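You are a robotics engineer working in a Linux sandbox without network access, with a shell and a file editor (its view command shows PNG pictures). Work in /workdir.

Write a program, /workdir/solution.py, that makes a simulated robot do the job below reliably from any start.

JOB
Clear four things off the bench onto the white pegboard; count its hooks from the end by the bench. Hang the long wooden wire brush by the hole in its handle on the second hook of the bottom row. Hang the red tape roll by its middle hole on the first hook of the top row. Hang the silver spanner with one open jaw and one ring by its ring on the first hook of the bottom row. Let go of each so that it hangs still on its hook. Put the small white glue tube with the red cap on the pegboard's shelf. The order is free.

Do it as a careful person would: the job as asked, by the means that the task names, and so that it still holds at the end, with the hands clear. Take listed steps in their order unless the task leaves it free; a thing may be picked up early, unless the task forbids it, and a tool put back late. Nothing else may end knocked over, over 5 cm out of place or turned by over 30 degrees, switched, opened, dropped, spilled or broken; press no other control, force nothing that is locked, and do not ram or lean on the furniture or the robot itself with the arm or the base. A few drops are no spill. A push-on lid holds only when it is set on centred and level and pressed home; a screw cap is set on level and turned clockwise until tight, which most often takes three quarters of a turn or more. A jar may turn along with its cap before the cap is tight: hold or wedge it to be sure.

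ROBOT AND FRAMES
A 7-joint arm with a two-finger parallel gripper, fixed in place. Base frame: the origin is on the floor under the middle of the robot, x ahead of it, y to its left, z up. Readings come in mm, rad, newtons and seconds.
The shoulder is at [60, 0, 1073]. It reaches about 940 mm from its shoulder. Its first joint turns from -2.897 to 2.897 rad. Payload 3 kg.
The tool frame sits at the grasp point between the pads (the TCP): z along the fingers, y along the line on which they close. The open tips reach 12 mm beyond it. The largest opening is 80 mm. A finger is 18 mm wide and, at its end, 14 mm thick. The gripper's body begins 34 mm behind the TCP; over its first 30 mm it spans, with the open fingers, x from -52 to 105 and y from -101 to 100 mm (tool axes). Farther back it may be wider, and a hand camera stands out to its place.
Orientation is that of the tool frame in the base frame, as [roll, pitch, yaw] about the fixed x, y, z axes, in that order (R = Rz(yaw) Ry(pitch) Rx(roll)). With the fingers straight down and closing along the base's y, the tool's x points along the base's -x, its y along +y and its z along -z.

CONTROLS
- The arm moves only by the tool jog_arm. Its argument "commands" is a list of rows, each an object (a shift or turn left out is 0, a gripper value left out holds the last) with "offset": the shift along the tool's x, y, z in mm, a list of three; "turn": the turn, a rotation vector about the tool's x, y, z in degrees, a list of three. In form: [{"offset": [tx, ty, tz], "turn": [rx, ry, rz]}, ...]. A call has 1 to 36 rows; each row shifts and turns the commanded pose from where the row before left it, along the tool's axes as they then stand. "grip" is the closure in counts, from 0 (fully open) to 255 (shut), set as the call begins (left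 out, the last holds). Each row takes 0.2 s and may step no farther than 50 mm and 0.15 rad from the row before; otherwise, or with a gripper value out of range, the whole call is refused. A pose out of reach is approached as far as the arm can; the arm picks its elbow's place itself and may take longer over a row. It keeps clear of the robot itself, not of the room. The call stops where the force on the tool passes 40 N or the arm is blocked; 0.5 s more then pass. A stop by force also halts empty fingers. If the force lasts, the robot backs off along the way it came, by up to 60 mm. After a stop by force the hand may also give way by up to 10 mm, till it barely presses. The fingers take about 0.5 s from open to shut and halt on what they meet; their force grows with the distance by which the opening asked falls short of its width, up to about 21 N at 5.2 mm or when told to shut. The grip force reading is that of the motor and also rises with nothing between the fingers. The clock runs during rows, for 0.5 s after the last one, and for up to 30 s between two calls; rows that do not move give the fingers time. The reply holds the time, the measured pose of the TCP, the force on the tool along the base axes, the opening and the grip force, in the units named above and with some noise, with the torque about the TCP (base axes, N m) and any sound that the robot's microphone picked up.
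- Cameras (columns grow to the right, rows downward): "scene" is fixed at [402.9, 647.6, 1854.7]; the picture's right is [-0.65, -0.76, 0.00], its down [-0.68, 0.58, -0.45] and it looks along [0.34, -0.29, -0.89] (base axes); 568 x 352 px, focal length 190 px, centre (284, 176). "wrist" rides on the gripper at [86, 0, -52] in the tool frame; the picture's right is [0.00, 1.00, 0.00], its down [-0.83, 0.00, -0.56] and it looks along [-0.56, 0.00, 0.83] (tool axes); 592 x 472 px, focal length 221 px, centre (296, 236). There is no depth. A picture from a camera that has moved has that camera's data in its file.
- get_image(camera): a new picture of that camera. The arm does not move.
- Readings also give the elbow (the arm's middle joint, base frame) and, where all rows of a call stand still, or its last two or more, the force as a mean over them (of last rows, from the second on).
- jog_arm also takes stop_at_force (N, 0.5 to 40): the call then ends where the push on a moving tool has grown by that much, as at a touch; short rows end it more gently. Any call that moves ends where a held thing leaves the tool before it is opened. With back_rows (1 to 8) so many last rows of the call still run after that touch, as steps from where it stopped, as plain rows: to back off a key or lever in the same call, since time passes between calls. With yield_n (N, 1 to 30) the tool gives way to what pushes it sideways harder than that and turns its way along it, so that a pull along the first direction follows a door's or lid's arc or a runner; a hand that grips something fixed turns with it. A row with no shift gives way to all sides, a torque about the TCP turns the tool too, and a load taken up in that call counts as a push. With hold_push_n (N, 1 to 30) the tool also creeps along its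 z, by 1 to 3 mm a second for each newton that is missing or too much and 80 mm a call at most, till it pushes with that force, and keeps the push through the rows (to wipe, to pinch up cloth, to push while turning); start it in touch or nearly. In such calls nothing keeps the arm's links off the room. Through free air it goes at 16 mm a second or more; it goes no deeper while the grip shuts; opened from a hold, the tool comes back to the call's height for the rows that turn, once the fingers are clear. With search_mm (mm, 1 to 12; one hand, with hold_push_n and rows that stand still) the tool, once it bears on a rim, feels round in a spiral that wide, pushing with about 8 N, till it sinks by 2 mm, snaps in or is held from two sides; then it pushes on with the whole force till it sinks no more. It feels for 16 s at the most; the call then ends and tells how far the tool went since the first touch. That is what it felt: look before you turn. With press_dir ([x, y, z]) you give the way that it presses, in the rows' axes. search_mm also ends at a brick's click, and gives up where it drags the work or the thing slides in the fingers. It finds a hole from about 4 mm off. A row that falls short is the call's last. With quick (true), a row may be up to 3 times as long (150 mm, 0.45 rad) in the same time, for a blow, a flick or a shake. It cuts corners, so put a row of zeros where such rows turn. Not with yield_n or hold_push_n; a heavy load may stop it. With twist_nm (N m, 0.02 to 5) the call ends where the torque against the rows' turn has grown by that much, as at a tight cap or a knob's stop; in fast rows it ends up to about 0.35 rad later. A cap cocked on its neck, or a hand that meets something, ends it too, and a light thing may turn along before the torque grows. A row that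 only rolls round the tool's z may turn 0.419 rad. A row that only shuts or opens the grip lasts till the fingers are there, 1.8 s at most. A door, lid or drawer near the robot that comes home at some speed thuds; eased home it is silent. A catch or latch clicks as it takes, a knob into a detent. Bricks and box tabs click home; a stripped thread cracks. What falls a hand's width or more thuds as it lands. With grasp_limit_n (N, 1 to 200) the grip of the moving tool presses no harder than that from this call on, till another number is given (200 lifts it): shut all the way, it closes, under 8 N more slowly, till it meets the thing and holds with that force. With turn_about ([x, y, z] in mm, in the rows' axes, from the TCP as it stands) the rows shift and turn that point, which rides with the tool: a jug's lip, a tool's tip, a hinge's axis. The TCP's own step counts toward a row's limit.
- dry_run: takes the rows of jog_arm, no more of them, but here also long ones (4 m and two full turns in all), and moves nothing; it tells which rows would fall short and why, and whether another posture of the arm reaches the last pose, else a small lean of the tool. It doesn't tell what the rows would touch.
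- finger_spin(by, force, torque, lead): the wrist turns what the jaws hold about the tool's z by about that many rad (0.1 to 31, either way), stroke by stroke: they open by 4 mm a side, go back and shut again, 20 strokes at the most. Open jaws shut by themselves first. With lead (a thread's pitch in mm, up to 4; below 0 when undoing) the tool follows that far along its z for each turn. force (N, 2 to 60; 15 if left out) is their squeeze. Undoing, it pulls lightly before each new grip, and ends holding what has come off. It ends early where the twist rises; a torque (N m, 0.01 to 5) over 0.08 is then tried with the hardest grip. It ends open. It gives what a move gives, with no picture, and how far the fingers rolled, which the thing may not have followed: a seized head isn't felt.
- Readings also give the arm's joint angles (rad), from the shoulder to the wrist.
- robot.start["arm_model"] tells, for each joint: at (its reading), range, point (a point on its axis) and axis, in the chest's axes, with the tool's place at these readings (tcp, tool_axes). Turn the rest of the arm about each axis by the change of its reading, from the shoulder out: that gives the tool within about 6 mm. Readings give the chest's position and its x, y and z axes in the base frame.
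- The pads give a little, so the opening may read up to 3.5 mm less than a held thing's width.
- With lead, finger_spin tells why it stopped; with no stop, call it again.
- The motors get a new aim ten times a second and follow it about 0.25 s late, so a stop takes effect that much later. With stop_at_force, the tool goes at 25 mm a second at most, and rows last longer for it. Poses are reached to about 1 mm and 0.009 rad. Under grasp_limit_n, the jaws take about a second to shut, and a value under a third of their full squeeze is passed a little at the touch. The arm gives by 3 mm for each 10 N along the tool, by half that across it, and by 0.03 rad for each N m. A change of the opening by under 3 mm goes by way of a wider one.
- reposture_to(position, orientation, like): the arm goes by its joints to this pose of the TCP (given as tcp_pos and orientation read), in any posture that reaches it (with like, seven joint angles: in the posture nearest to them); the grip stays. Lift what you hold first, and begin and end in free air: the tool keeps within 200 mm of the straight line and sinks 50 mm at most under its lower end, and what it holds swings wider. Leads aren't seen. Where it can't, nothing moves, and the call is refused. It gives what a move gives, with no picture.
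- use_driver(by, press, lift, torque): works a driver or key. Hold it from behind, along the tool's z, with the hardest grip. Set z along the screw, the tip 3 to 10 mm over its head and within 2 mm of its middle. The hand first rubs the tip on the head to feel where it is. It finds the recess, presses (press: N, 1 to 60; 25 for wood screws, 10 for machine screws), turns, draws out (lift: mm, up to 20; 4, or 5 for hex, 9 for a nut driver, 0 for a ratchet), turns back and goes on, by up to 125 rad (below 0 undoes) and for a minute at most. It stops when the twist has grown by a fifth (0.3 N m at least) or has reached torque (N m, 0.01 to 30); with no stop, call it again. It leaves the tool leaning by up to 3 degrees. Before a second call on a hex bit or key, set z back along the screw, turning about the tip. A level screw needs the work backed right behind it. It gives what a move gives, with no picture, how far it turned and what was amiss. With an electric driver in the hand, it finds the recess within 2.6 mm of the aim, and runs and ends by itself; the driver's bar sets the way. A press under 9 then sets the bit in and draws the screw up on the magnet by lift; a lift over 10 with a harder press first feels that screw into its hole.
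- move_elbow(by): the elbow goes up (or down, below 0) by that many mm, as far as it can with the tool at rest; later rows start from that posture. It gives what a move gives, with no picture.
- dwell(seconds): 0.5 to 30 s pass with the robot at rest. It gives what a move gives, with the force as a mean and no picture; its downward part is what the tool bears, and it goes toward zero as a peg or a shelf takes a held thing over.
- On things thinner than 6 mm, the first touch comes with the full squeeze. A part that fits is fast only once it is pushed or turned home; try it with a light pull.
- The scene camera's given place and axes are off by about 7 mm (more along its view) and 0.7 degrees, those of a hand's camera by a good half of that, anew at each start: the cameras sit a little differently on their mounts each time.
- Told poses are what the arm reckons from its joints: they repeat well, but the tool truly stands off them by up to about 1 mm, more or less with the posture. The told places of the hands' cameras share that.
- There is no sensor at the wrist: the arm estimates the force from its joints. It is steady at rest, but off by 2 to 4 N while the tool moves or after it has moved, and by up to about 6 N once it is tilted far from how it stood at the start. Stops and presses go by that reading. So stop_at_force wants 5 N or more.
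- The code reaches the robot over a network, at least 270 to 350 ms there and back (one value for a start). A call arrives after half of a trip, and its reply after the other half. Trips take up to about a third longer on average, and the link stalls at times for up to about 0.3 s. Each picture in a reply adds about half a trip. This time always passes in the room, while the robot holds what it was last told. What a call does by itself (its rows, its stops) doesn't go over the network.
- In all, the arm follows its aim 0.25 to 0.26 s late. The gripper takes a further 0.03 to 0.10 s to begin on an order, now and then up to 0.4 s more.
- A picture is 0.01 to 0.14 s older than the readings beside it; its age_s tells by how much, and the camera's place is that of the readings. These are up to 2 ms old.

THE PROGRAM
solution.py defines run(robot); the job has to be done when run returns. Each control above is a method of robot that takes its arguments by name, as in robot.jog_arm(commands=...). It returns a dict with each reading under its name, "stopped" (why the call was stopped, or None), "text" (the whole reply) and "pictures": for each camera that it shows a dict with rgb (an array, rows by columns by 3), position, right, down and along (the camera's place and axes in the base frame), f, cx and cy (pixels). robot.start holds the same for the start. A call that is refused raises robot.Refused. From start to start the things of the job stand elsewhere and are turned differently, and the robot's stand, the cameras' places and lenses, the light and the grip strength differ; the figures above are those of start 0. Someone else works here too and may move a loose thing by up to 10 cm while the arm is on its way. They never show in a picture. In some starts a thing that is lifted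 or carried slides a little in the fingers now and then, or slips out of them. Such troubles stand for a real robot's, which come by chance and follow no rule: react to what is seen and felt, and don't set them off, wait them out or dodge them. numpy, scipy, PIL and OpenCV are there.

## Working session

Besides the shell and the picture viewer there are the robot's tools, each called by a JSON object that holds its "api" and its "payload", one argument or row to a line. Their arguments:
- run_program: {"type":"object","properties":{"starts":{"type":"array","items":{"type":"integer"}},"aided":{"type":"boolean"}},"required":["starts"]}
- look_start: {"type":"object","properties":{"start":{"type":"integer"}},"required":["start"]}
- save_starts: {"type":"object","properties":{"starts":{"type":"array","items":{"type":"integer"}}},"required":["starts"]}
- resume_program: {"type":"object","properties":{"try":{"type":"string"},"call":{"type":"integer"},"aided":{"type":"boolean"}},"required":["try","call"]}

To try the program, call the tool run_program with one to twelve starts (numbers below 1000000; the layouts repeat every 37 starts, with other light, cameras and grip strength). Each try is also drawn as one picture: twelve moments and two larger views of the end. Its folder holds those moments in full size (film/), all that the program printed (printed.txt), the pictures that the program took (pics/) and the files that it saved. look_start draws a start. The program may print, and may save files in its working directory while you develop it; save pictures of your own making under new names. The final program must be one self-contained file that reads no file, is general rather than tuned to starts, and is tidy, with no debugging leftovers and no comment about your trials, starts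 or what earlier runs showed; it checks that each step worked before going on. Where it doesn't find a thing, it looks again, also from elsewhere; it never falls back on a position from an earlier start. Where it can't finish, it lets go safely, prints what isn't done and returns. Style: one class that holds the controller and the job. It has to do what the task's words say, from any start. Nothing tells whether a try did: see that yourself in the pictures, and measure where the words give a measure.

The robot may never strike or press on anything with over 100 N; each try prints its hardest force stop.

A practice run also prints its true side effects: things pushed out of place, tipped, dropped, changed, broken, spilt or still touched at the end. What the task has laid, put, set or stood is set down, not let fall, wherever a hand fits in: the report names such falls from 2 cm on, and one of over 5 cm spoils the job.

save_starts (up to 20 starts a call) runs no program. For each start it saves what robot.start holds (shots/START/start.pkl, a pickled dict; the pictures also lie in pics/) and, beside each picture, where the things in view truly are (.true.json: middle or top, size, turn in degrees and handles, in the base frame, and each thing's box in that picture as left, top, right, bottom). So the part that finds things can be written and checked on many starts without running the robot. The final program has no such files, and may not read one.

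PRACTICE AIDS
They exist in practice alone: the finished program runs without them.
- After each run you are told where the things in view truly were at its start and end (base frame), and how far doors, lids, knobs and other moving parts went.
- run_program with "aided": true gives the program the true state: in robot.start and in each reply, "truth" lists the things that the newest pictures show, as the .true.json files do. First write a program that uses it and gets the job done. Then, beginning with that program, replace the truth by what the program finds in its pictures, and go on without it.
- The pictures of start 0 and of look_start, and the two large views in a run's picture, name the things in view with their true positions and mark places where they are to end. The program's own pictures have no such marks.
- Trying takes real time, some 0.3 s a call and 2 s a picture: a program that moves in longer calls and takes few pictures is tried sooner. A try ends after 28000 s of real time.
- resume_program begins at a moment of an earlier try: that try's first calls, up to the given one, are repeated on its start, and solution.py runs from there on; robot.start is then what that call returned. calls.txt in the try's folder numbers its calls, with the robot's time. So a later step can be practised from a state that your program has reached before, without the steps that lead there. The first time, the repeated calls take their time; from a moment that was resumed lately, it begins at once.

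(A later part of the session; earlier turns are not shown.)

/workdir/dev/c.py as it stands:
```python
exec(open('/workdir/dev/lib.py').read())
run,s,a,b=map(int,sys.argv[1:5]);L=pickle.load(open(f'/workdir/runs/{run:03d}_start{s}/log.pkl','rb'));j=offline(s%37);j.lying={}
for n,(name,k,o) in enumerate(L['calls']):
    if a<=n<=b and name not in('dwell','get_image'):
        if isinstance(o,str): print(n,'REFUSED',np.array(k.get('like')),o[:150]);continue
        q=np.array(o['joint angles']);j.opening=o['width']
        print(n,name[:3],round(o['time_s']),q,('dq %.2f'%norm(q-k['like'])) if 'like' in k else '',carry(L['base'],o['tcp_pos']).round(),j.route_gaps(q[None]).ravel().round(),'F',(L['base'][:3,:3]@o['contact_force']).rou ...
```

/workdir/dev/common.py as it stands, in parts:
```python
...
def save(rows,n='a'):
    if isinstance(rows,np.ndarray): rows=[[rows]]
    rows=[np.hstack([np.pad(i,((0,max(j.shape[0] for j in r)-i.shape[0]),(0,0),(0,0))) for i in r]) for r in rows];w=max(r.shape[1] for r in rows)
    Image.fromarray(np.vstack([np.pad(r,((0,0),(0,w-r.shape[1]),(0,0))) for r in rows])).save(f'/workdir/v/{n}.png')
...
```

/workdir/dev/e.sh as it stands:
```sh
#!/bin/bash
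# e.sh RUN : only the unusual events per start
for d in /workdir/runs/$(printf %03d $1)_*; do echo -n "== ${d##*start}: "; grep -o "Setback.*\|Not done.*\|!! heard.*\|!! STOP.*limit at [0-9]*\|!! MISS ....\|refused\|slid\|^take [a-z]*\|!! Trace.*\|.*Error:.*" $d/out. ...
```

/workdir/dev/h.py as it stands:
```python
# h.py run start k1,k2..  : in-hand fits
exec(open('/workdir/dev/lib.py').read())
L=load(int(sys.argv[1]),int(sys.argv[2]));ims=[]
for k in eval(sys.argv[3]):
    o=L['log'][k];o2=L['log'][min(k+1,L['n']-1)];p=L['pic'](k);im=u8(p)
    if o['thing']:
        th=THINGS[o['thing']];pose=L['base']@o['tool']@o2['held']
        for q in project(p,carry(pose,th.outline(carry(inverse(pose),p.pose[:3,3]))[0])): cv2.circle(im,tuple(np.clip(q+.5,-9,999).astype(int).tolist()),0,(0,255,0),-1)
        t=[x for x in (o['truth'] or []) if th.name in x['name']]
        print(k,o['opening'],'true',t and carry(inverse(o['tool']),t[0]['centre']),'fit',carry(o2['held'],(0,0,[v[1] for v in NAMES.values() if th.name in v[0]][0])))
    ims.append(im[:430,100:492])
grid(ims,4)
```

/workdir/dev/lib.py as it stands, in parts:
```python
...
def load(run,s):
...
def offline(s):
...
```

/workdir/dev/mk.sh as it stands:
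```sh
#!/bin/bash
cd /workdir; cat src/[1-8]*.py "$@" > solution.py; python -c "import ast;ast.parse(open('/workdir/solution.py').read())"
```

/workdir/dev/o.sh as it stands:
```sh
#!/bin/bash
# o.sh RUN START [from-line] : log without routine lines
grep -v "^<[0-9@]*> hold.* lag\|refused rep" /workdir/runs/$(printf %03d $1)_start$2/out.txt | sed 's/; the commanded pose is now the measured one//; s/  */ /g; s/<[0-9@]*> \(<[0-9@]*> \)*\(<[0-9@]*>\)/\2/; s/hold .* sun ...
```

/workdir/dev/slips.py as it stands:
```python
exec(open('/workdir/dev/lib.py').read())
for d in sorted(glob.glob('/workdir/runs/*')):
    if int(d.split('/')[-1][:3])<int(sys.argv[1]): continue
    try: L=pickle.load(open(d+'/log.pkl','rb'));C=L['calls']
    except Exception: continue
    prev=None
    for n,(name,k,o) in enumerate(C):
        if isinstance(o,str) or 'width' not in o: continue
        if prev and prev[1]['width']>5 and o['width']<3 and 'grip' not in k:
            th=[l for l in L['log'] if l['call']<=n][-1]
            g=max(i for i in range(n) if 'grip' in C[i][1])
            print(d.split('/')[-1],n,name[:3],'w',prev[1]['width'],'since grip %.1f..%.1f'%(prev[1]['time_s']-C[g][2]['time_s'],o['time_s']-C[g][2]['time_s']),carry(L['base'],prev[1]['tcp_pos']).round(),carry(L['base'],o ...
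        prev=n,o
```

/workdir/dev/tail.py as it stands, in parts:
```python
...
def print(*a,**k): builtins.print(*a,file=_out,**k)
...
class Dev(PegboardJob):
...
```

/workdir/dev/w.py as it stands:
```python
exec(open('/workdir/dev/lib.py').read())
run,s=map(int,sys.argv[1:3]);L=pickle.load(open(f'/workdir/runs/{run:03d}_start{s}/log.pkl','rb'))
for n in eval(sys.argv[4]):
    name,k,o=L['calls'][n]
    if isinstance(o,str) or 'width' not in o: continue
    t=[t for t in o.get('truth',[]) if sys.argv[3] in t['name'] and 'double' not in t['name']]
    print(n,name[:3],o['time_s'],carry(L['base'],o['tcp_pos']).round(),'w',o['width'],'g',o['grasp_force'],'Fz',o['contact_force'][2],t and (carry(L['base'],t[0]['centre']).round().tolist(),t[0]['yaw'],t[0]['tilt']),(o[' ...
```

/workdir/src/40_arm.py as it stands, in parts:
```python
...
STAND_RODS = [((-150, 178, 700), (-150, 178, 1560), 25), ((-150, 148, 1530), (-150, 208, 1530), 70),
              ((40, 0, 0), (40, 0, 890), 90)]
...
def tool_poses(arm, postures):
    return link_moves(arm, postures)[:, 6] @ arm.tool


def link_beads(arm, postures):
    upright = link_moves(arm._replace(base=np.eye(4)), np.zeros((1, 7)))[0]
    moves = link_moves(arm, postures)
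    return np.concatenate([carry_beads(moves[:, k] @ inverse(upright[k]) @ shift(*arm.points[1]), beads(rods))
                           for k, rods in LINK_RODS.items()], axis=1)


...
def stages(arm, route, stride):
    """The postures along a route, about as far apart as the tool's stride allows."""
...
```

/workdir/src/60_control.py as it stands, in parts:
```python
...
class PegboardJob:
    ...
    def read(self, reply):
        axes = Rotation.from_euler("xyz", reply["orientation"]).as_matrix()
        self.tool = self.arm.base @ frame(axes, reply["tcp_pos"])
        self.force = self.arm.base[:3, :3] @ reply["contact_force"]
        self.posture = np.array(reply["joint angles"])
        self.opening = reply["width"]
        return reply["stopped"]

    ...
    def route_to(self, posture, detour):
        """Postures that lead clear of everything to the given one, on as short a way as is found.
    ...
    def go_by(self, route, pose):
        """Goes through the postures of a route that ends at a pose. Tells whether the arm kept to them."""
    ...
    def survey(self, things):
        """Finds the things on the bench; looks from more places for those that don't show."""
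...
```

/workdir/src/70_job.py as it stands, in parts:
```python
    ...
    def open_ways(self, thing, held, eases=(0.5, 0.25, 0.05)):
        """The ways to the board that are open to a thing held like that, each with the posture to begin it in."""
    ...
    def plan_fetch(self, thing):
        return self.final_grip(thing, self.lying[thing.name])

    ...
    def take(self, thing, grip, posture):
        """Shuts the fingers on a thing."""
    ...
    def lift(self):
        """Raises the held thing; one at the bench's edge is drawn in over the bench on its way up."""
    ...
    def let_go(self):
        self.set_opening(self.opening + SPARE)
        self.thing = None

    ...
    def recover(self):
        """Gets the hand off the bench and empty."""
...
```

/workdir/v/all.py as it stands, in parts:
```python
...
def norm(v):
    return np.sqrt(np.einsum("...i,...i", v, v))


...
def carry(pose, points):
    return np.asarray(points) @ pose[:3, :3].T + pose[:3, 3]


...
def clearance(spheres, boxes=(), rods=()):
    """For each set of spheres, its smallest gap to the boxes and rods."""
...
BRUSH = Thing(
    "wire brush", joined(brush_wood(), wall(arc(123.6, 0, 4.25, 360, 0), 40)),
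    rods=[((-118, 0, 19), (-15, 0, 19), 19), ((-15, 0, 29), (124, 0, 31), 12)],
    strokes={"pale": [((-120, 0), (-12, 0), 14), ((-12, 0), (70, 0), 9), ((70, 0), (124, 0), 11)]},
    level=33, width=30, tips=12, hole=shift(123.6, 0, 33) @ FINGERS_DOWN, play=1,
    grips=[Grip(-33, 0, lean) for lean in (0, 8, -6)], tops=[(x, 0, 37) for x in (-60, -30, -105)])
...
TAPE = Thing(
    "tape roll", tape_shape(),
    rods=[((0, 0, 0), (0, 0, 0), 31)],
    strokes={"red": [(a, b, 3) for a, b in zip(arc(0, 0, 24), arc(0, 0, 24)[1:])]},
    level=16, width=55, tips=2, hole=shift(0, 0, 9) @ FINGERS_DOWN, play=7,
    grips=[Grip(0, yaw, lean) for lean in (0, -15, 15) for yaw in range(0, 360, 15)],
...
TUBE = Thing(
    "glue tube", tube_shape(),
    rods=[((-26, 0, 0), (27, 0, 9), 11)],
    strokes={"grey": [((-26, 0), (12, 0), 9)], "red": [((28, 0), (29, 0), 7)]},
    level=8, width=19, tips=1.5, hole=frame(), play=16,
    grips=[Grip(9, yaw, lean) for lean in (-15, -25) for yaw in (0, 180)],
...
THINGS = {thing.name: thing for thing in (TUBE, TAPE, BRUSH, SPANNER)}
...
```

```bash
cd /workdir && for d in runs/028*; do echo -n "${d##*start}: "; grep -h "^DROP\|^STATE [12]\|Error" $d/out.txt | sed "s/  */ /g; s/\.0,/,/g; s/wire //g; s/ roll//g; s/'//g; s/\([0-9][0-9]\)\.[0-9]*/\1/g" | tr '\n' '|'; echo; done
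```

```text
20: DROP tape [-176 287 1122] [-0.33 0.29 0.9 ]|STATE 1 [(brush, [-332, 153, 840], 0), (tape, [-175, 296, 834], 12)] [brush, tape]|DROP brush [-312 204 955] [ 0.06 -0.01 1. ]|STATE 2 [(brush, [-312, 205, 840], 0)] [brush]|
21: DROP brush [-248 245 1115] [ 0.1 -0.35 0.93]|DROP tape [-169 217 1320] [0.5 0.65 0.57]|STATE 1 [(brush, [-183, 231, 840], 8), (tape, [-86, 171, 834], 168)] [brush, tape]|DROP brush [-164 203 946] [-0. -0.1 1. ]|STATE 2 [(brush, [-139, 202, 847], 5)] [brush]|
29: DROP brush [-405 238 1069] [ 0.17 -0.36 0.92]|DROP tape [-151 314 1111] [0.13 0.47 0.87]|STATE 1 [(brush, [-384, 226, 840], 0), (tape, [-11, 424, 829], 0)] [brush, tape]|DROP brush [-366 214 934] [ 0.01 -0.04 1. ]|STATE 2 [(brush, [-361, 218, 840], 0), (tape, [-11, 424, 829], 0)] [brush, tape]|
31: DROP brush [-467 230 1048] [-0.13 -0.02 0.99]|DROP tape [-179 241 1178] [0.22 0.59 0.78]|STATE 1 [(brush, [-429, 264, 840], 4), (tape, [-164, 276, 829], 180)] [brush, tape]|DROP brush [-359 194 1023] [-0.09 0.12 0.99]|STATE 2 [(brush, [-234, 163, 840], 0), (tape, [-138, 271, 829], 180)] [brush, tape]|
33: DROP tape [-138 203 1331] [0.34 0.79 0.51]|STATE 1 [(brush, [-368, 308, 840], 0), (tape, [-203, 324, 829], 0)] [brush, tape]|DROP brush [-298 245 1029] [0.12 0.16 0.98]|STATE 2 [(brush, [-189, 294, 840], 0), (tape, [-154, 349, 829], 0)] [brush, tape]|
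35: DROP brush [-411 192 1146] [-0.23 0.23 0.95]|DROP tape [-246 302 1088] [-0.28 0.38 0.88]|STATE 1 [(brush, [-242, 145, 840], 0), (tape, [-199, 312, 829], 180)] [brush, tape]|DROP brush [-226 200 969] [-0. 0.1 1. ]|DROP tape [-117 195 1359] [-0.58 0.59 0.56]|STATE 2 [(brush, [-174, 158, 840], 0), (tape, [-244, -210, 9.0], 180)] [brush]|
36: STATE 1 [(brush, [-550, 229, 840], 0), (tape, [-56, 240, 829], 0)] [brush, tape]|DROP brush [-506 208 942] [-0.07 0.02 1. ]|STATE 2 [(brush, [-480, 218, 840], 0), (tape, [-7, 251, 829], 180)] [brush, tape]|
5: DROP brush [-421 255 1059] [0.18 0.22 0.96]|STATE 1 [(brush, [-348, 300, 839], 12), (tape, [-448, 365, 829], 0)] [brush, tape]|STATE 2 [(tape, [-448, 365, 829], 0)] [tape]|
```

```bash
cd /workdir && cat > dev/x_drop.py <<'E'
def clear_bench(s):
    rng=np.random.default_rng(int(abs(s.arm.base[0,3])*1e4)%9999)
    s.survey(list(THINGS.values()))
    for th in (TUBE,TAPE,BRUSH):
       try:
        plan=th.name in s.lying and s.plan_fetch(th)
        if not plan: continue
        s.take(th,*plan);s.lift()
        way,q=next(s.open_ways(th,s.held));P=stages(s.arm,s.route_to(q,0),25);Tp=tool_poses(s.arm,P)@s.held
        n=np.argmax((Tp[:,1,3]<220)|(Tp[:,2,3]>1200));k=int(rng.uniform(.6,1)*n)
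        s.go_by(np.array([s.posture,P[k]]),tool_poses(s.arm,P[[k]])[0])
        s.let_go()
       except Setback as e: print(e);s.recover()
    s.survey(list(THINGS.values()))
    T={th.name:t for th in THINGS.values() for l in s.log[-3:] for t in l['truth'] if th.name in t['name'] and 'double' not in t['name']}
    print('\nSTATE',[(n,carry(s.arm.base,t['centre']).round().astype(int).tolist(),t['tilt']) for n,t in T.items()],len(s.lying))
    PegboardJob.clear_bench(s)
Dev.clear_bench=clear_bench
E
dev/mk.sh dev/tail.py dev/x_drop.py
```

```text
(no output)
```

{"api": "run_program", "payload": {
  "starts": [5,20,21,31,33,35,36,29],
  "aided": true
}}

```text
start 5: the program ran to its end; ended at 1031 s after 611 calls; force stops 0; side effects: none; picture: runs/029_start5/film.png
truly, at the start (base frame, mm): wire brush middle [50.0, 500.0, 840.0], turned 122.0 degrees; bottom second pegboard hook top [659.0, -136.0, 1303.0], turned -90.0 degrees; insulating tape roll middle [262.0, 560.0, 829.0], turned 176.0 degrees; top left pegboard hook top [653.0, 118.0, 1507.0], turned -90.0 degrees; spanner middle [669.0, 564.0, 824.0], turned 65.0 degrees; bottom left pegboard hook top [676.0, 118.0, 1302.0], turned -90.0 degrees; glue tube middle [175.0, 489.0, 826.0], turned 62.0 degrees; pegboard shelf top [660.0, -250.0, 1108.0], turned -90.0 degrees
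truly, at the end (base frame, mm): wire brush middle [611.0, -136.0, 1181.0], turned -180.0 degrees; bottom second pegboard hook top [659.0, -136.0, 1303.0], turned -90.0 degrees; insulating tape roll middle [645.0, 118.0, 1489.0], turned 91.0 degrees; top left pegboard hook top [653.0, 118.0, 1507.0], turned -90.0 degrees; spanner middle [673.0, 129.0, 1220.0], turned -167.0 degrees; bottom left pegboard hook top [676.0, 118.0, 1302.0], turned -90.0 degrees; glue tube middle [657.0, -276.0, 1114.0], turned -179.0 degrees; pegboard shelf top [660.0, -250.0, 1108.0], turned -90.0 degrees
truly, parts that move: magnifier lens turns from 0 (shut) to 55 (open) degrees: 0 at the start, 0 to 0 on the way, 0 at the end

start 20: the program ran to its end; ended at 898 s after 574 calls; force stops 0; side effects: red tape on the floor; glue tube was dropped, not set down; wire brush was dropped, not set down; red tape was dropped, not set down; picture: runs/029_start20/film.png
truly, at the start (base frame, mm): wire brush middle [347.0, 540.0, 840.0], turned -179.0 degrees; bottom second pegboard hook top [709.0, -36.0, 1303.0], turned -90.0 degrees; insulating tape roll middle [529.0, 596.0, 829.0], turned -88.0 degrees; top left pegboard hook top [703.0, 218.0, 1507.0], turned -90.0 degrees; spanner middle [683.0, 593.0, 824.0], turned 11.0 degrees; bottom left pegboard hook top [726.0, 218.0, 1302.0], turned -90.0 degrees; glue tube middle [59.0, 513.0, 826.0], turned 178.0 degrees; pegboard shelf top [710.0, -150.0, 1108.0], turned -90.0 degrees
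truly, at the end (base frame, mm): wire brush middle [661.0, -36.0, 1181.0], turned -180.0 degrees; bottom second pegboard hook top [709.0, -36.0, 1303.0], turned -90.0 degrees; top left pegboard hook top [703.0, 218.0, 1507.0], turned -90.0 degrees; spanner middle [722.0, 228.0, 1220.0], turned -161.0 degrees; bottom left pegboard hook top [726.0, 218.0, 1302.0], turned -90.0 degrees; glue tube middle [698.0, -175.0, 1125.0], turned -179.0 degrees; pegboard shelf top [710.0, -150.0, 1108.0], turned -90.0 degrees
truly, parts that move: magnifier lens turns from 0 (shut) to 55 (open) degrees: 0 at the start, 0 to 0 on the way, 0 at the end

start 21: the program ran to its end; ended at 675 s after 412 calls; force stops 0; side effects: none; picture: runs/029_start21/film.png
truly, at the start (base frame, mm): wire brush middle [278.0, 716.0, 840.0], turned -93.0 degrees; bottom second pegboard hook top [659.0, -36.0, 1303.0], turned -90.0 degrees; insulating tape roll middle [378.0, 684.0, 829.0], turned -121.0 degrees; top left pegboard hook top [653.0, 218.0, 1507.0], turned -90.0 degrees; spanner middle [552.0, 482.0, 824.0], turned -174.0 degrees; bottom left pegboard hook top [676.0, 218.0, 1302.0], turned -90.0 degrees; glue tube middle [188.0, 609.0, 826.0], turned -51.0 degrees; pegboard shelf top [660.0, -150.0, 1108.0], turned -90.0 degrees
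truly, at the end (base frame, mm): wire brush middle [611.0, -36.0, 1181.0], turned 180.0 degrees; bottom second pegboard hook top [659.0, -36.0, 1303.0], turned -90.0 degrees; insulating tape roll middle [645.0, 219.0, 1489.0], turned -92.0 degrees; top left pegboard hook top [653.0, 218.0, 1507.0], turned -90.0 degrees; spanner middle [672.0, 229.0, 1220.0], turned -170.0 degrees; bottom left pegboard hook top [676.0, 218.0, 1302.0], turned -90.0 degrees; glue tube middle [658.0, -176.0, 1114.0], turned -180.0 degrees; pegboard shelf top [660.0, -150.0, 1108.0], turned -90.0 degrees

start 31: the program ran to its end; ended at 630 s after 380 calls; force stops 0; side effects: glue tube was dropped, not set down; red tape was dropped, not set down; wire brush was dropped, not set down; picture: runs/029_start31/film.png
truly, at the start (base frame, mm): wire brush middle [508.0, 313.0, 840.0], turned -67.0 degrees; bottom second pegboard hook top [441.0, -562.0, 1303.0], turned -135.0 degrees; insulating tape roll middle [779.0, 93.0, 829.0], turned -16.0 degrees; top left pegboard hook top [616.0, -378.0, 1507.0], turned -135.0 degrees; spanner middle [890.0, -97.0, 824.0], turned -162.0 degrees; bottom left pegboard hook top [632.0, -394.0, 1302.0], turned -135.0 degrees; glue tube middle [713.0, 119.0, 826.0], turned 45.0 degrees; pegboard shelf top [361.0, -644.0, 1108.0], turned -135.0 degrees
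truly, at the end (base frame, mm): wire brush middle [406.0, -529.0, 1181.0], turned 136.0 degrees; bottom second pegboard hook top [441.0, -562.0, 1303.0], turned -135.0 degrees; insulating tape roll middle [611.0, -373.0, 1489.0], turned -150.0 degrees; top left pegboard hook top [616.0, -378.0, 1507.0], turned -135.0 degrees; spanner middle [637.0, -384.0, 1220.0], turned 157.0 degrees; bottom left pegboard hook top [632.0, -394.0, 1302.0], turned -135.0 degrees; glue tube middle [343.0, -662.0, 1114.0], turned 135.0 degrees; pegboard shelf top [361.0, -644.0, 1108.0], turned -135.0 degrees
truly, parts that move: magnifier lens turns from 0 (shut) to 55 (open) degrees: 0 at the start, 0 to 0 on the way, 0 at the end

start 33: the program ran to its end; ended at 713 s after 435 calls; force stops 0; side effects: glue tube was dropped, not set down; wire brush was dropped, not set down; picture: runs/029_start33/film.png
truly, at the start (base frame, mm): wire brush middle [349.0, 592.0, 840.0], turned 104.0 degrees; bottom second pegboard hook top [709.0, -86.0, 1303.0], turned -90.0 degrees; insulating tape roll middle [523.0, 591.0, 829.0], turned -44.0 degrees; top left pegboard hook top [703.0, 168.0, 1507.0], turned -90.0 degrees; spanner middle [685.0, 585.0, 824.0], turned 31.0 degrees; bottom left pegboard hook top [726.0, 168.0, 1302.0], turned -90.0 degrees; glue tube middle [118.0, 576.0, 826.0], turned -52.0 degrees; pegboard shelf top [710.0, -200.0, 1108.0], turned -90.0 degrees
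truly, at the end (base frame, mm): wire brush middle [661.0, -84.0, 1181.0], turned 178.0 degrees; bottom second pegboard hook top [709.0, -86.0, 1303.0], turned -90.0 degrees; insulating tape roll middle [697.0, 168.0, 1489.0], turned 89.0 degrees; top left pegboard hook top [703.0, 168.0, 1507.0], turned -90.0 degrees; spanner middle [722.0, 179.0, 1220.0], turned -164.0 degrees; bottom left pegboard hook top [726.0, 168.0, 1302.0], turned -90.0 degrees; glue tube middle [704.0, -224.0, 1117.0], turned -173.0 degrees; pegboard shelf top [710.0, -200.0, 1108.0], turned -90.0 degrees
truly, parts that move: magnifier lens turns from 0 (shut) to 55 (open) degrees: 0 at the start, 0 to 0 on the way, 0 at the end

start 35: the program ran to its end; ended at 607 s after 375 calls; force stops 0; side effects: glue tube was dropped, not set down; red tape was dropped, not set down; picture: runs/029_start35/film.png
truly, at the start (base frame, mm): wire brush middle [214.0, 619.0, 840.0], turned -12.0 degrees; bottom second pegboard hook top [759.0, -86.0, 1303.0], turned -90.0 degrees; insulating tape roll middle [395.0, 623.0, 829.0], turned -167.0 degrees; top left pegboard hook top [753.0, 168.0, 1507.0], turned -90.0 degrees; spanner middle [549.0, 623.0, 824.0], turned 7.0 degrees; bottom left pegboard hook top [776.0, 168.0, 1302.0], turned -90.0 degrees; glue tube middle [437.0, 390.0, 826.0], turned -2.0 degrees; pegboard shelf top [760.0, -200.0, 1108.0], turned -90.0 degrees
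truly, at the end (base frame, mm): wire brush middle [711.0, -87.0, 1181.0], turned -179.0 degrees; bottom second pegboard hook top [759.0, -86.0, 1303.0], turned -90.0 degrees; insulating tape roll middle [745.0, 168.0, 1489.0], turned 91.0 degrees; top left pegboard hook top [753.0, 168.0, 1507.0], turned -90.0 degrees; spanner middle [772.0, 178.0, 1220.0], turned -161.0 degrees; bottom left pegboard hook top [776.0, 168.0, 1302.0], turned -90.0 degrees; glue tube middle [759.0, -226.0, 1114.0], turned 1.0 degrees; pegboard shelf top [760.0, -200.0, 1108.0], turned -90.0 degrees
truly, parts that move: magnifier lens turns from 0 (shut) to 55 (open) degrees: 0 at the start, 0 to 0 on the way, 0 at the end

start 36: the program ran to its end; ended at 715 s after 445 calls; force stops 0; side effects: wire brush was dropped, not set down; glue tube was dropped, not set down; picture: runs/029_start36/film.png
truly, at the start (base frame, mm): wire brush middle [209.0, 541.0, 840.0], turned 8.0 degrees; bottom second pegboard hook top [659.0, -86.0, 1303.0], turned -90.0 degrees; insulating tape roll middle [510.0, 547.0, 829.0], turned 136.0 degrees; top left pegboard hook top [653.0, 168.0, 1507.0], turned -90.0 degrees; spanner middle [400.0, 386.0, 824.0], turned -177.0 degrees; bottom left pegboard hook top [676.0, 168.0, 1302.0], turned -90.0 degrees; glue tube middle [222.0, 630.0, 826.0], turned 18.0 degrees; pegboard shelf top [660.0, -200.0, 1108.0], turned -90.0 degrees
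truly, at the end (base frame, mm): wire brush middle [611.0, -87.0, 1181.0], turned -180.0 degrees; bottom second pegboard hook top [659.0, -86.0, 1303.0], turned -90.0 degrees; insulating tape roll middle [646.0, 169.0, 1489.0], turned 91.0 degrees; top left pegboard hook top [653.0, 168.0, 1507.0], turned -90.0 degrees; spanner middle [673.0, 179.0, 1220.0], turned -165.0 degrees; bottom left pegboard hook top [676.0, 168.0, 1302.0], turned -90.0 degrees; glue tube middle [662.0, -226.0, 1114.0], turned -180.0 degrees; pegboard shelf top [660.0, -200.0, 1108.0], turned -90.0 degrees

start 29: the program ran to its end; ended at 900 s after 579 calls; force stops 0; side effects: glue tube on the floor; glue tube was dropped, not set down; wire brush was dropped, not set down; red tape was dropped, not set down; picture: runs/029_start29/film.png
truly, at the start (base frame, mm): wire brush middle [148.0, 578.0, 840.0], turned -105.0 degrees; bottom second pegboard hook top [709.0, -86.0, 1303.0], turned -90.0 degrees; insulating tape roll middle [557.0, 628.0, 829.0], turned 87.0 degrees; top left pegboard hook top [703.0, 168.0, 1507.0], turned -90.0 degrees; spanner middle [687.0, 501.0, 824.0], turned 125.0 degrees; bottom left pegboard hook top [726.0, 168.0, 1302.0], turned -90.0 degrees; glue tube middle [377.0, 497.0, 826.0], turned 28.0 degrees; pegboard shelf top [710.0, -200.0, 1108.0], turned -90.0 degrees
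truly, at the end (base frame, mm): wire brush middle [661.0, -86.0, 1181.0], turned 179.0 degrees; bottom second pegboard hook top [709.0, -86.0, 1303.0], turned -90.0 degrees; insulating tape roll middle [696.0, 169.0, 1489.0], turned -98.0 degrees; top left pegboard hook top [703.0, 168.0, 1507.0], turned -90.0 degrees; spanner middle [725.0, 178.0, 1220.0], turned -156.0 degrees; bottom left pegboard hook top [726.0, 168.0, 1302.0], turned -90.0 degrees; pegboard shelf top [710.0, -200.0, 1108.0], turned -90.0 degrees
truly, parts that move: magnifier lens turns from 0 (shut) to 55 (open) degrees: 0 at the start, 0 to 0 on the way, 0 at the end
```

```bash
cd /workdir && sed -i 's/s\/!! heard: \/\//s\/Setback: the .* slipped out of the fingers\/SLIP\/; s\/!! heard: \/\//' dev/e.sh; dev/e.sh 29; grep "^STATE" runs/029*/out.txt | sed "s/runs.029_start//; s/.out.txt:STATE//; s/'//g"
```

```text
== 20: gl|thud|ta|thud|wi|gl|wi|SLIP|wi|sp|thud|slid|thud|sp|SLIP|sp|slid|sp|Not done: the tape roll is not on the pegboard.|
== 21: !! MISS 0.97|gl|ta|wi|thud|gl|ta|wi|SLIP|wi|sp|slid|sp|
== 29: !! MISS 5.98|gl|thud|ta|thud|wi|thud|ta|wi|SLIP|wi|SLIP|wi|gl|thud, thud, thud, thud|LEFT|sp|sp|slid|sp|Not done: the glue tube is not on the pegboard.|
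== 31: gl|thud|ta|thud|wi|thud|gl|ta|wi|sp|slid|sp|
== 33: gl|thud|ta|wi|thud|gl|wi|Setback: the fingers missed the wire brush|wi|ta|SLIP|ta|sp|LEFT|sp|slid|sp|
== 35: gl|thud|ta|thud|wi|gl|ta|wi|sp|slid|sp|
== 36: refused|gl|thud|ta|wi|thud|gl|MOVED|gl|MOVED|ta|SLIP|ta|wi|gl|sp|slid|sp|
== 5: gl|ta|wi|thud|gl|wi|Setback: the fingers missed the wire brush|wi|Setback: the fingers missed the wire brush|wi|Setback: the fingers missed the wire brush|wi|Setback: the fingers missed the wire brush|wi|Setback: the fingers missed the wire brush|wi|Setback: the fingers missed the wire brush|wi|Setback: the fingers missed the wire brush|wi|slid|wi|ta|ta|sp|sp|slid|sp|
20 [(glue tube, [-568, 192, 829], 90), (tape roll, [-244, 142, 848], 90), (wire brush, [-382, 222, 840], 0), (spanner, [-77, 299, 824], 1)] 3
21 [(glue tube, [-542, 337, 826], 9), (tape roll, [-362, 296, 829], 0), (wire brush, [-208, 292, 840], 4), (spanner, [-158, 188, 824], 1)] 4
29 [(glue tube, [-367, 241, 826], 9), (tape roll, [-658, 464, 829], 0), (wire brush, [-330, 207, 840], 0), (spanner, [-73, 257, 824], 1)] 4
31 [(glue tube, [-277, 218, 826], 9), (tape roll, [-209, 338, 829], 0), (wire brush, [-507, 381, 840], 0), (spanner, [-61, 316, 824], 1)] 4
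33 [(glue tube, [-486, 297, 829], 90), (tape roll, [-235, 356, 829], 0), (wire brush, [-208, 260, 841], 16), (spanner, [-75, 341, 824], 1)] 4
35 [(glue tube, [-325, 216, 826], 9), (tape roll, [-177, 230, 829], 180), (wire brush, [-586, 322, 840], 0), (spanner, [-261, 379, 824], 1)] 4
36 [(glue tube, [-309, 281, 826], 9), (tape roll, [-209, 243, 829], 0), (wire brush, [-415, 230, 840], 4), (spanner, [-310, 142, 824], 1)] 4
5 [(glue tube, [-471, 253, 826], 171), (tape roll, [-378, 444, 829], 0), (wire brush, [-355, 374, 840], 0), (spanner, [-41, 370, 824], 1)] 4
```

```bash
cd /workdir && W=190 dev/o.sh 29 5 | grep -A2 "take wire" | sed -n 4,11p; W=190 dev/o.sh 29 36 | grep -A1 "take glue" | sed -n 4,9p; W=190 dev/o.sh 29 20 | grep -A3 "take glue" | sed -n 5,12p;  W=190 dev/o.sh 29 33 | grep -B2 "missed"; python dev/slips.py 29 | grep start29; python dev/c.py 29 29 1 16
```

```text
--
take wire brush [-354.48 375.03] [ 60. 0. -24.3 0. 0. 0. ] <30@178> still wire 0.91 [-0.21 -0.21 -0.06] <31@180> still wire 0.84 [ 0.32 0.03 -0.07] 
down [-0.95 0.35 -0.8 ] [-0. 0.4 1.3] shut 20.2 [0.2 0.2 1.1]
Setback: the fingers missed the wire brush
--
take wire brush [-355.22 374.49] [ 60. 0. -24.3 0. 0. 0. ] <35@201> still wire 0.91 [ 0.14 0.66 -0.07] <36@203> still wire 0.84 [ 0.31 0.06 -0.02] 
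down [-0.66 0.24 -0.6 ] [-0.7 0.7 1. ] shut 20.2 [-0.9 0.4 1.6]
Setback: the fingers missed the wire brush
take glue tube [-303.6 276.36] [ 9. 0. -16.45 -0.68 0. -3.07] <24@138> still glue 0.33 [ 8.12 -0.24 -0.01] glue tube 0.50/0.67 0.45/0.43 Setback: the glue tube is not where it was
<27@152> glue tube 0.77/0.80 0.22/0.45 tape roll 0.78/0.67 0.78/0.67 wire brush 0.74/0.77 0.63/0.50 spanner 0.74/0.67 0.67/0.60 
take glue tube [-303.86 276.7 ] [ 9. 0. -16.45 -0.68 0. -3.07] <28@158> still glue 0.33 [ 9.69 -0.57 -0.02] glue tube 0.48/0.66 0.32/0.44 Setback: the glue tube is not where it was
<31@172> glue tube 0.77/0.81 0.22/0.42 tape roll 0.78/0.70 0.77/0.69 wire brush 0.74/0.75 0.62/0.50 spanner 0.74/0.69 0.67/0.59 
--
take glue tube [-311.01 280.52] [ 9. 0. -16.45 -0. -0.44 -0. ] <70@317> still glue 0.79 [ 0.88 0.08 -0. ] <71@319> still glue 0.63 [-0.01 -0.41 0.13] 
--
take glue tube [-567.31 189.7 ] [ 9. 0. -16.45 -0. -0.44 -0. ] <32@159> still glue 0.7 [-11.94 0.3 0.03] <33@161> still glue 0.65 [ 3.28 -0.24 0.07] 
down [-0.47 -0.05 -0.17] [ 1.2 -0.5 2.6] shut 14.4 [ 2.2 -1.5 3.2]
lag [-0.97 0.27 -0.25]
lag [-1. 0.27 -0.27]
take wire brush [-210.25 260.24] [-33. 0. -24.3 0. 0. 0. ] <30@169> still wire 0.66 [6.5 0.92 0.02] <31@171> still wire 0.63 [-1.16 -0.02 -0.03] 
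down [ 0.57 0.21 -0.2 ] [ 0. 0.5 -1.4] shut 23.9 [-0.7 0.5 -0.2]
Setback: the fingers missed the wire brush
029_start29 204 jog w 29.6 since grip 0.0..2.4 [-345.  179.  845.] [-345.  191.  916.]
029_start29 230 jog w 29.6 since grip 0.0..2.2 [-345.  180.  845.] [-346.  189.  905.]
029_start29 324 rep w 17.9 since grip 2.6..5.6 [-325.  256.  922.] [-269.  184.  980.]
1 jog 4 [-0.16 -1.01  0.05  2.11 -0.08  1.18  0.15]  [-404. -276. 1492.] [ -1. 286. 361.] F [-0.  3. -1.]  
3 rep 6 [-0.05 -0.56  0.12  2.04 -0.03  0.61  0.1 ] dq 0.03 [-198. -193. 1470.] [ 71. 103. 438.] F [-1.  0. -0.]  
6 rep 10 [ 0.04 -0.58 -0.08  1.93  0.24  0.76 -0.3 ] dq 0.02 [-227. -257. 1523.] [ 80. 119. 444.] F [-2.  1. -1.]  
7 rep 12 [ 0.1  -0.57 -0.24  1.92  0.52  0.85 -0.78] dq 0.02 [-223. -300. 1506.] [ 92.  80. 445.] F [-2.  2. -0.]  
8 rep 13 [ 0.11 -0.48 -0.4   1.94  0.7   0.94 -1.23] dq 0.02 [-198. -362. 1440.] [114.  34. 445.] F [-2.  2. -3.]  
11 rep 17 [ 0.14 -0.54 -0.22  1.88  0.48  0.91 -0.76] dq 0.02 [-220. -267. 1505.] [ 95.  89. 446.] F [ 0.  1. -2.]  
12 rep 18 [ 0.15 -0.6  -0.04  1.81  0.28  0.9  -0.31] dq 0.01 [-265. -172. 1567.] [ 81. 151. 445.] F [-1.  1. -3.]  
13 rep 20 [ 0.16 -0.54  0.08  1.79  0.04  0.92  0.16] dq 0.01 [-249. -112. 1541.] [ 80. 149. 445.] F [-1.  1. -2.]  
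14 rep 22 [ 0.17 -0.47  0.21  1.76 -0.2   0.96  0.64] dq 0.02 [-242.  -56. 1518.] [ 80. 141. 454.] F [-1.  2. -2.]  
15 rep 23 [ 0.17 -0.37  0.32  1.75 -0.48  1.06  1.09] dq 0.02 [-218.  -26. 1461.] [ 87. 135. 452.] F [-0.  0. -0.]  
16 rep 25 [ 0.15 -0.26  0.44  1.73 -0.76  1.18  1.53] dq 0.03 [-199.   -2. 1420.] [ 98. 142. 435.] F [-0.  1. -1.]  
```

```bash
cd /workdir && python dev/c.py 29 29 17 60 | grep -B3 -A3 "dq [1-9]"; grep -o "sunk glue.*" runs/029*/out.txt | cut -c10-55; python dev/w.py 29 20 glue 'range(163,190)' | grep jog | cut -c1-130; python dev/h.py 29 20 '(32,33,34,27)'; cp v/a.png v/b.png; python dev/h.py 29 36 '(24,25,26)'; python - <<'E'
from PIL import Image
a,b=Image.open('/workdir/v/b.png'),Image.open('/workdir/v/a.png');c=Image.new('RGB',(a.width,a.height+b.height));c.paste(a,(0,0));c.paste(b,(0,a.height));c.save('/workdir/v/a.png')
E
```

```text
20 rep 31 [-0.4  -0.49  0.66  1.64  0.05  1.39  1.84] dq 0.01 [-266.  -32. 1442.] [ 53. 114. 409.] F [-1.  3. -1.]  
21 rep 32 [-0.68 -0.6   0.54  1.77  0.33  1.15  1.78] dq 0.03 [-222. -172. 1476.] [ 47. 106. 430.] F [-2.  3. -1.]  
22 rep 34 [-0.98 -0.73  0.43  1.9   0.64  0.91  1.72] dq 0.01 [-250. -338. 1528.] [ 39. 108. 444.] F [-2.  1. -1.]  
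23 rep 42 [ 0.83 -0.51 -0.26  1.98 -1.41  1.06 -3.45] dq 5.99 [-199. -132. 1480.] [135.  96. 454.] F [-1.  1. -2.]  
24 rep 44 [ 0.56 -0.57 -0.19  2.05 -1.19  1.02 -2.84] dq 0.01 [-209. -207. 1450.] [115. 102. 448.] F [-2.  1. -1.]  
25 rep 46 [ 0.3  -0.62 -0.11  2.12 -0.98  0.99 -2.23] dq 0.01 [-230. -271. 1422.] [ 93. 116. 437.] F [-2.  2. -2.]  
26 rep 48 [ 0.06 -0.68 -0.04  2.19 -0.77  0.97 -1.62] dq 0.01 [-257. -324. 1396.] [ 70. 120. 385.] F [-0.  2. -1.]  
start20/out.txt:sunk glue tube -9.136895174550
start21/out.txt:sunk glue tube -1.345881468541
start31/out.txt:sunk glue tube -0.963903409873
start33/out.txt:sunk glue tube -0.145881468541
start35/out.txt:sunk glue tube 0.0480934413021
start36/out.txt:sunk glue tube -0.300301389463
start5/out.txt:sunk glue tube -0.1638833226429
163 jog 269.8 [-567.  190.  837.] w 14.4 g 20.1 Fz 3.2 ([-568.0, 191.0, 830.0], 178.0, 89)  
164 jog 272.6 [-607.  231.  924.] w 14.4 g 20.7 Fz -0.2 ([-608.0, 232.0, 917.0], 178.0, 89)  
177 jog 296.2 [ -60. -470. 1169.] w 14.0 g 20.4 Fz 2.6 ([-61.0, -469.0, 1162.0], -178.0, 90)  
178 jog 297.2 [ -60. -470. 1169.] w 14.0 g 20.6 Fz 2.1 ([-61.0, -469.0, 1162.0], -178.0, 90)  
179 jog 299.6 [ -59. -470. 1140.] w 14.0 g 19.1 Fz 2.6 ([-61.0, -469.0, 1132.0], -178.0, 90)  
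180 jog 302.4 [ -59. -470. 1134.] w 14.0 g 19.7 Fz 4.3 ([-62.0, -469.0, 1125.0], -179.0, 90) stopped in row 10: the force on the t
181 jog 304.3 [ -59. -470. 1134.] w 32.0 g 0.1 Fz 3.2 ([-62.0, -469.0, 1125.0], -179.0, 90)  
182 jog 306.5 [ -86. -469. 1193.] w 32.0 g 0.0 Fz 0.2 ([-62.0, -469.0, 1125.0], -179.0, 90)  
```

View /workdir/v/a.png

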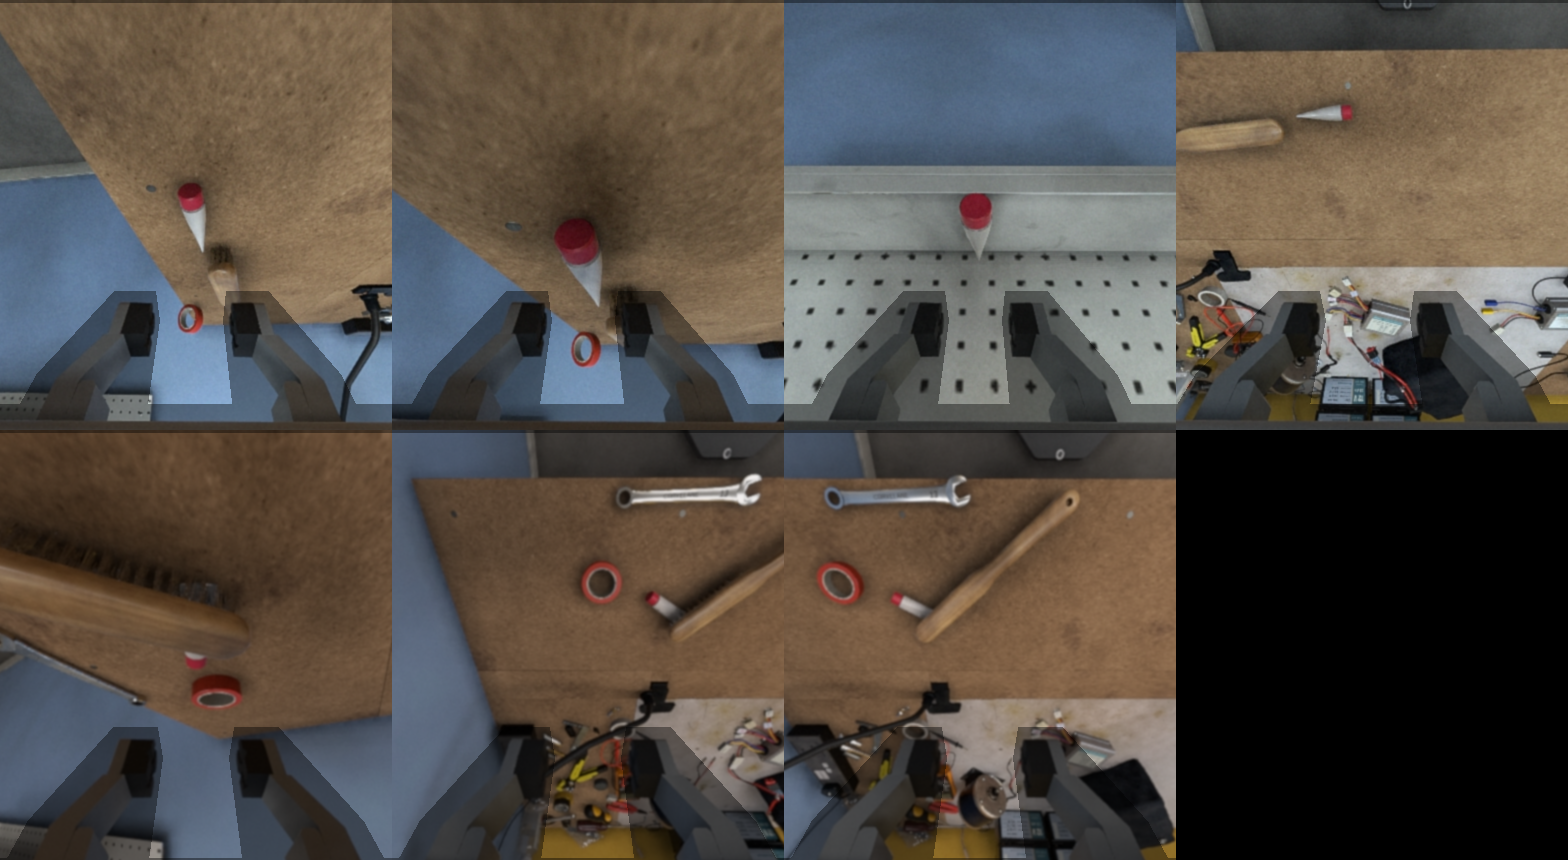

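```bash
cd /workdir && cat > dev/t20.py <<'E'
exec(open('/workdir/dev/lib.py').read())
j=offline(0);arm=j.arm._replace(base=np.eye(4));rows=[];tags=[]
for d in sorted(glob.glob('/workdir/runs/*')):
    if int(d.split('/')[-1][:3])<int(sys.argv[1]): continue
    try: L=pickle.load(open(d+'/log.pkl','rb'));C=L['calls']
    except Exception: continue
    for n,(name,k,o) in enumerate(C):
        if 'like' in k and (isinstance(o,str) or not o['stopped']):
            rows.append(np.r_[k['like'],9 if isinstance(o,str) else norm(np.array(o['joint angles'])-k['like'])]);tags.append(d[14:]+f':{n}')
R=np.array(rows);B=link_beads(arm,R[:,:7]);G=np.array([clearance(B,rods=[r]) for r in STAND_RODS]).T
for lo in range(-20,160,20):
    print(lo,*[(int(k.sum()),int((R[k,-1]>.6).sum())) for k in ((G>=lo)&(G<lo+20)).T[:2]],end=' | ')
print()
for i in np.flatnonzero(R[:,-1]>.8)[-14:]: print(tags[i],R[i],G[i].round())
E
python dev/t20.py 20
```

```text
-20 (3, 0) (0, 0) | 0 (3, 0) (0, 0) | 20 (46, 0) (5, 0) | 40 (227, 7) (62, 0) | 60 (472, 7) (401, 0) | 80 (564, 1) (999, 0) | 100 (843, 2) (1006, 0) | 120 (915, 0) (815, 0) | 140 (730, 2) (567, 3) | 
024_start13:181 [ 0.63 -1.55 -0.55  2.56 -0.52  0.98 -3.04  9.  ] [190. 259.  65.]
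024_start15:187 [ 0.63 -1.53 -0.63  2.16 -0.9   1.22 -3.2   1.04] [190. 322.  68.]
024_start16:24 [-1.28 -1.36  0.76  2.1   1.    0.75  1.4   9.  ] [ 68. 207.  89.]
024_start16:94 [ 0.53 -1.26 -0.54  1.97  0.18  1.06 -0.56  1.24] [178. 258.  93.]
024_start2:24 [-1.26 -1.38  0.74  2.11  0.99  0.76  1.39  9.  ] [ 62. 206.  87.]
026_start21:25 [-1.18 -1.31  0.81  2.04  0.82  0.71  1.57  0.97] [ 43. 184.  93.]
026_start33:24 [-1.25 -1.2   0.85  2.04  0.86  0.61  1.49  1.06] [ 60. 169. 103.]
026_start33:92 [ 0.33 -1.18 -0.31  2.08  0.52  1.18 -0.4   9.  ] [153. 150.  99.]
027_start36:24 [-1.21 -1.3   0.77  2.11  0.91  0.69  1.44  9.  ] [ 51. 184.  93.]
028_start21:25 [-1.18 -1.31  0.81  2.04  0.82  0.71  1.57  0.97] [ 44. 184.  93.]
028_start36:24 [-1.21 -1.3   0.77  2.11  0.91  0.69  1.44  9.  ] [ 51. 184.  93.]
029_start21:24 [-1.18 -1.31  0.81  2.04  0.82  0.71  1.58  0.97] [ 44. 184.  93.]
029_start29:23 [-1.22 -1.18  0.85  2.03  0.81  0.6   1.53  5.99] [ 54. 163. 104.]
029_start36:24 [-1.21 -1.3   0.77  2.11  0.91  0.69  1.44  9.  ] [ 51. 184.  93.]
```

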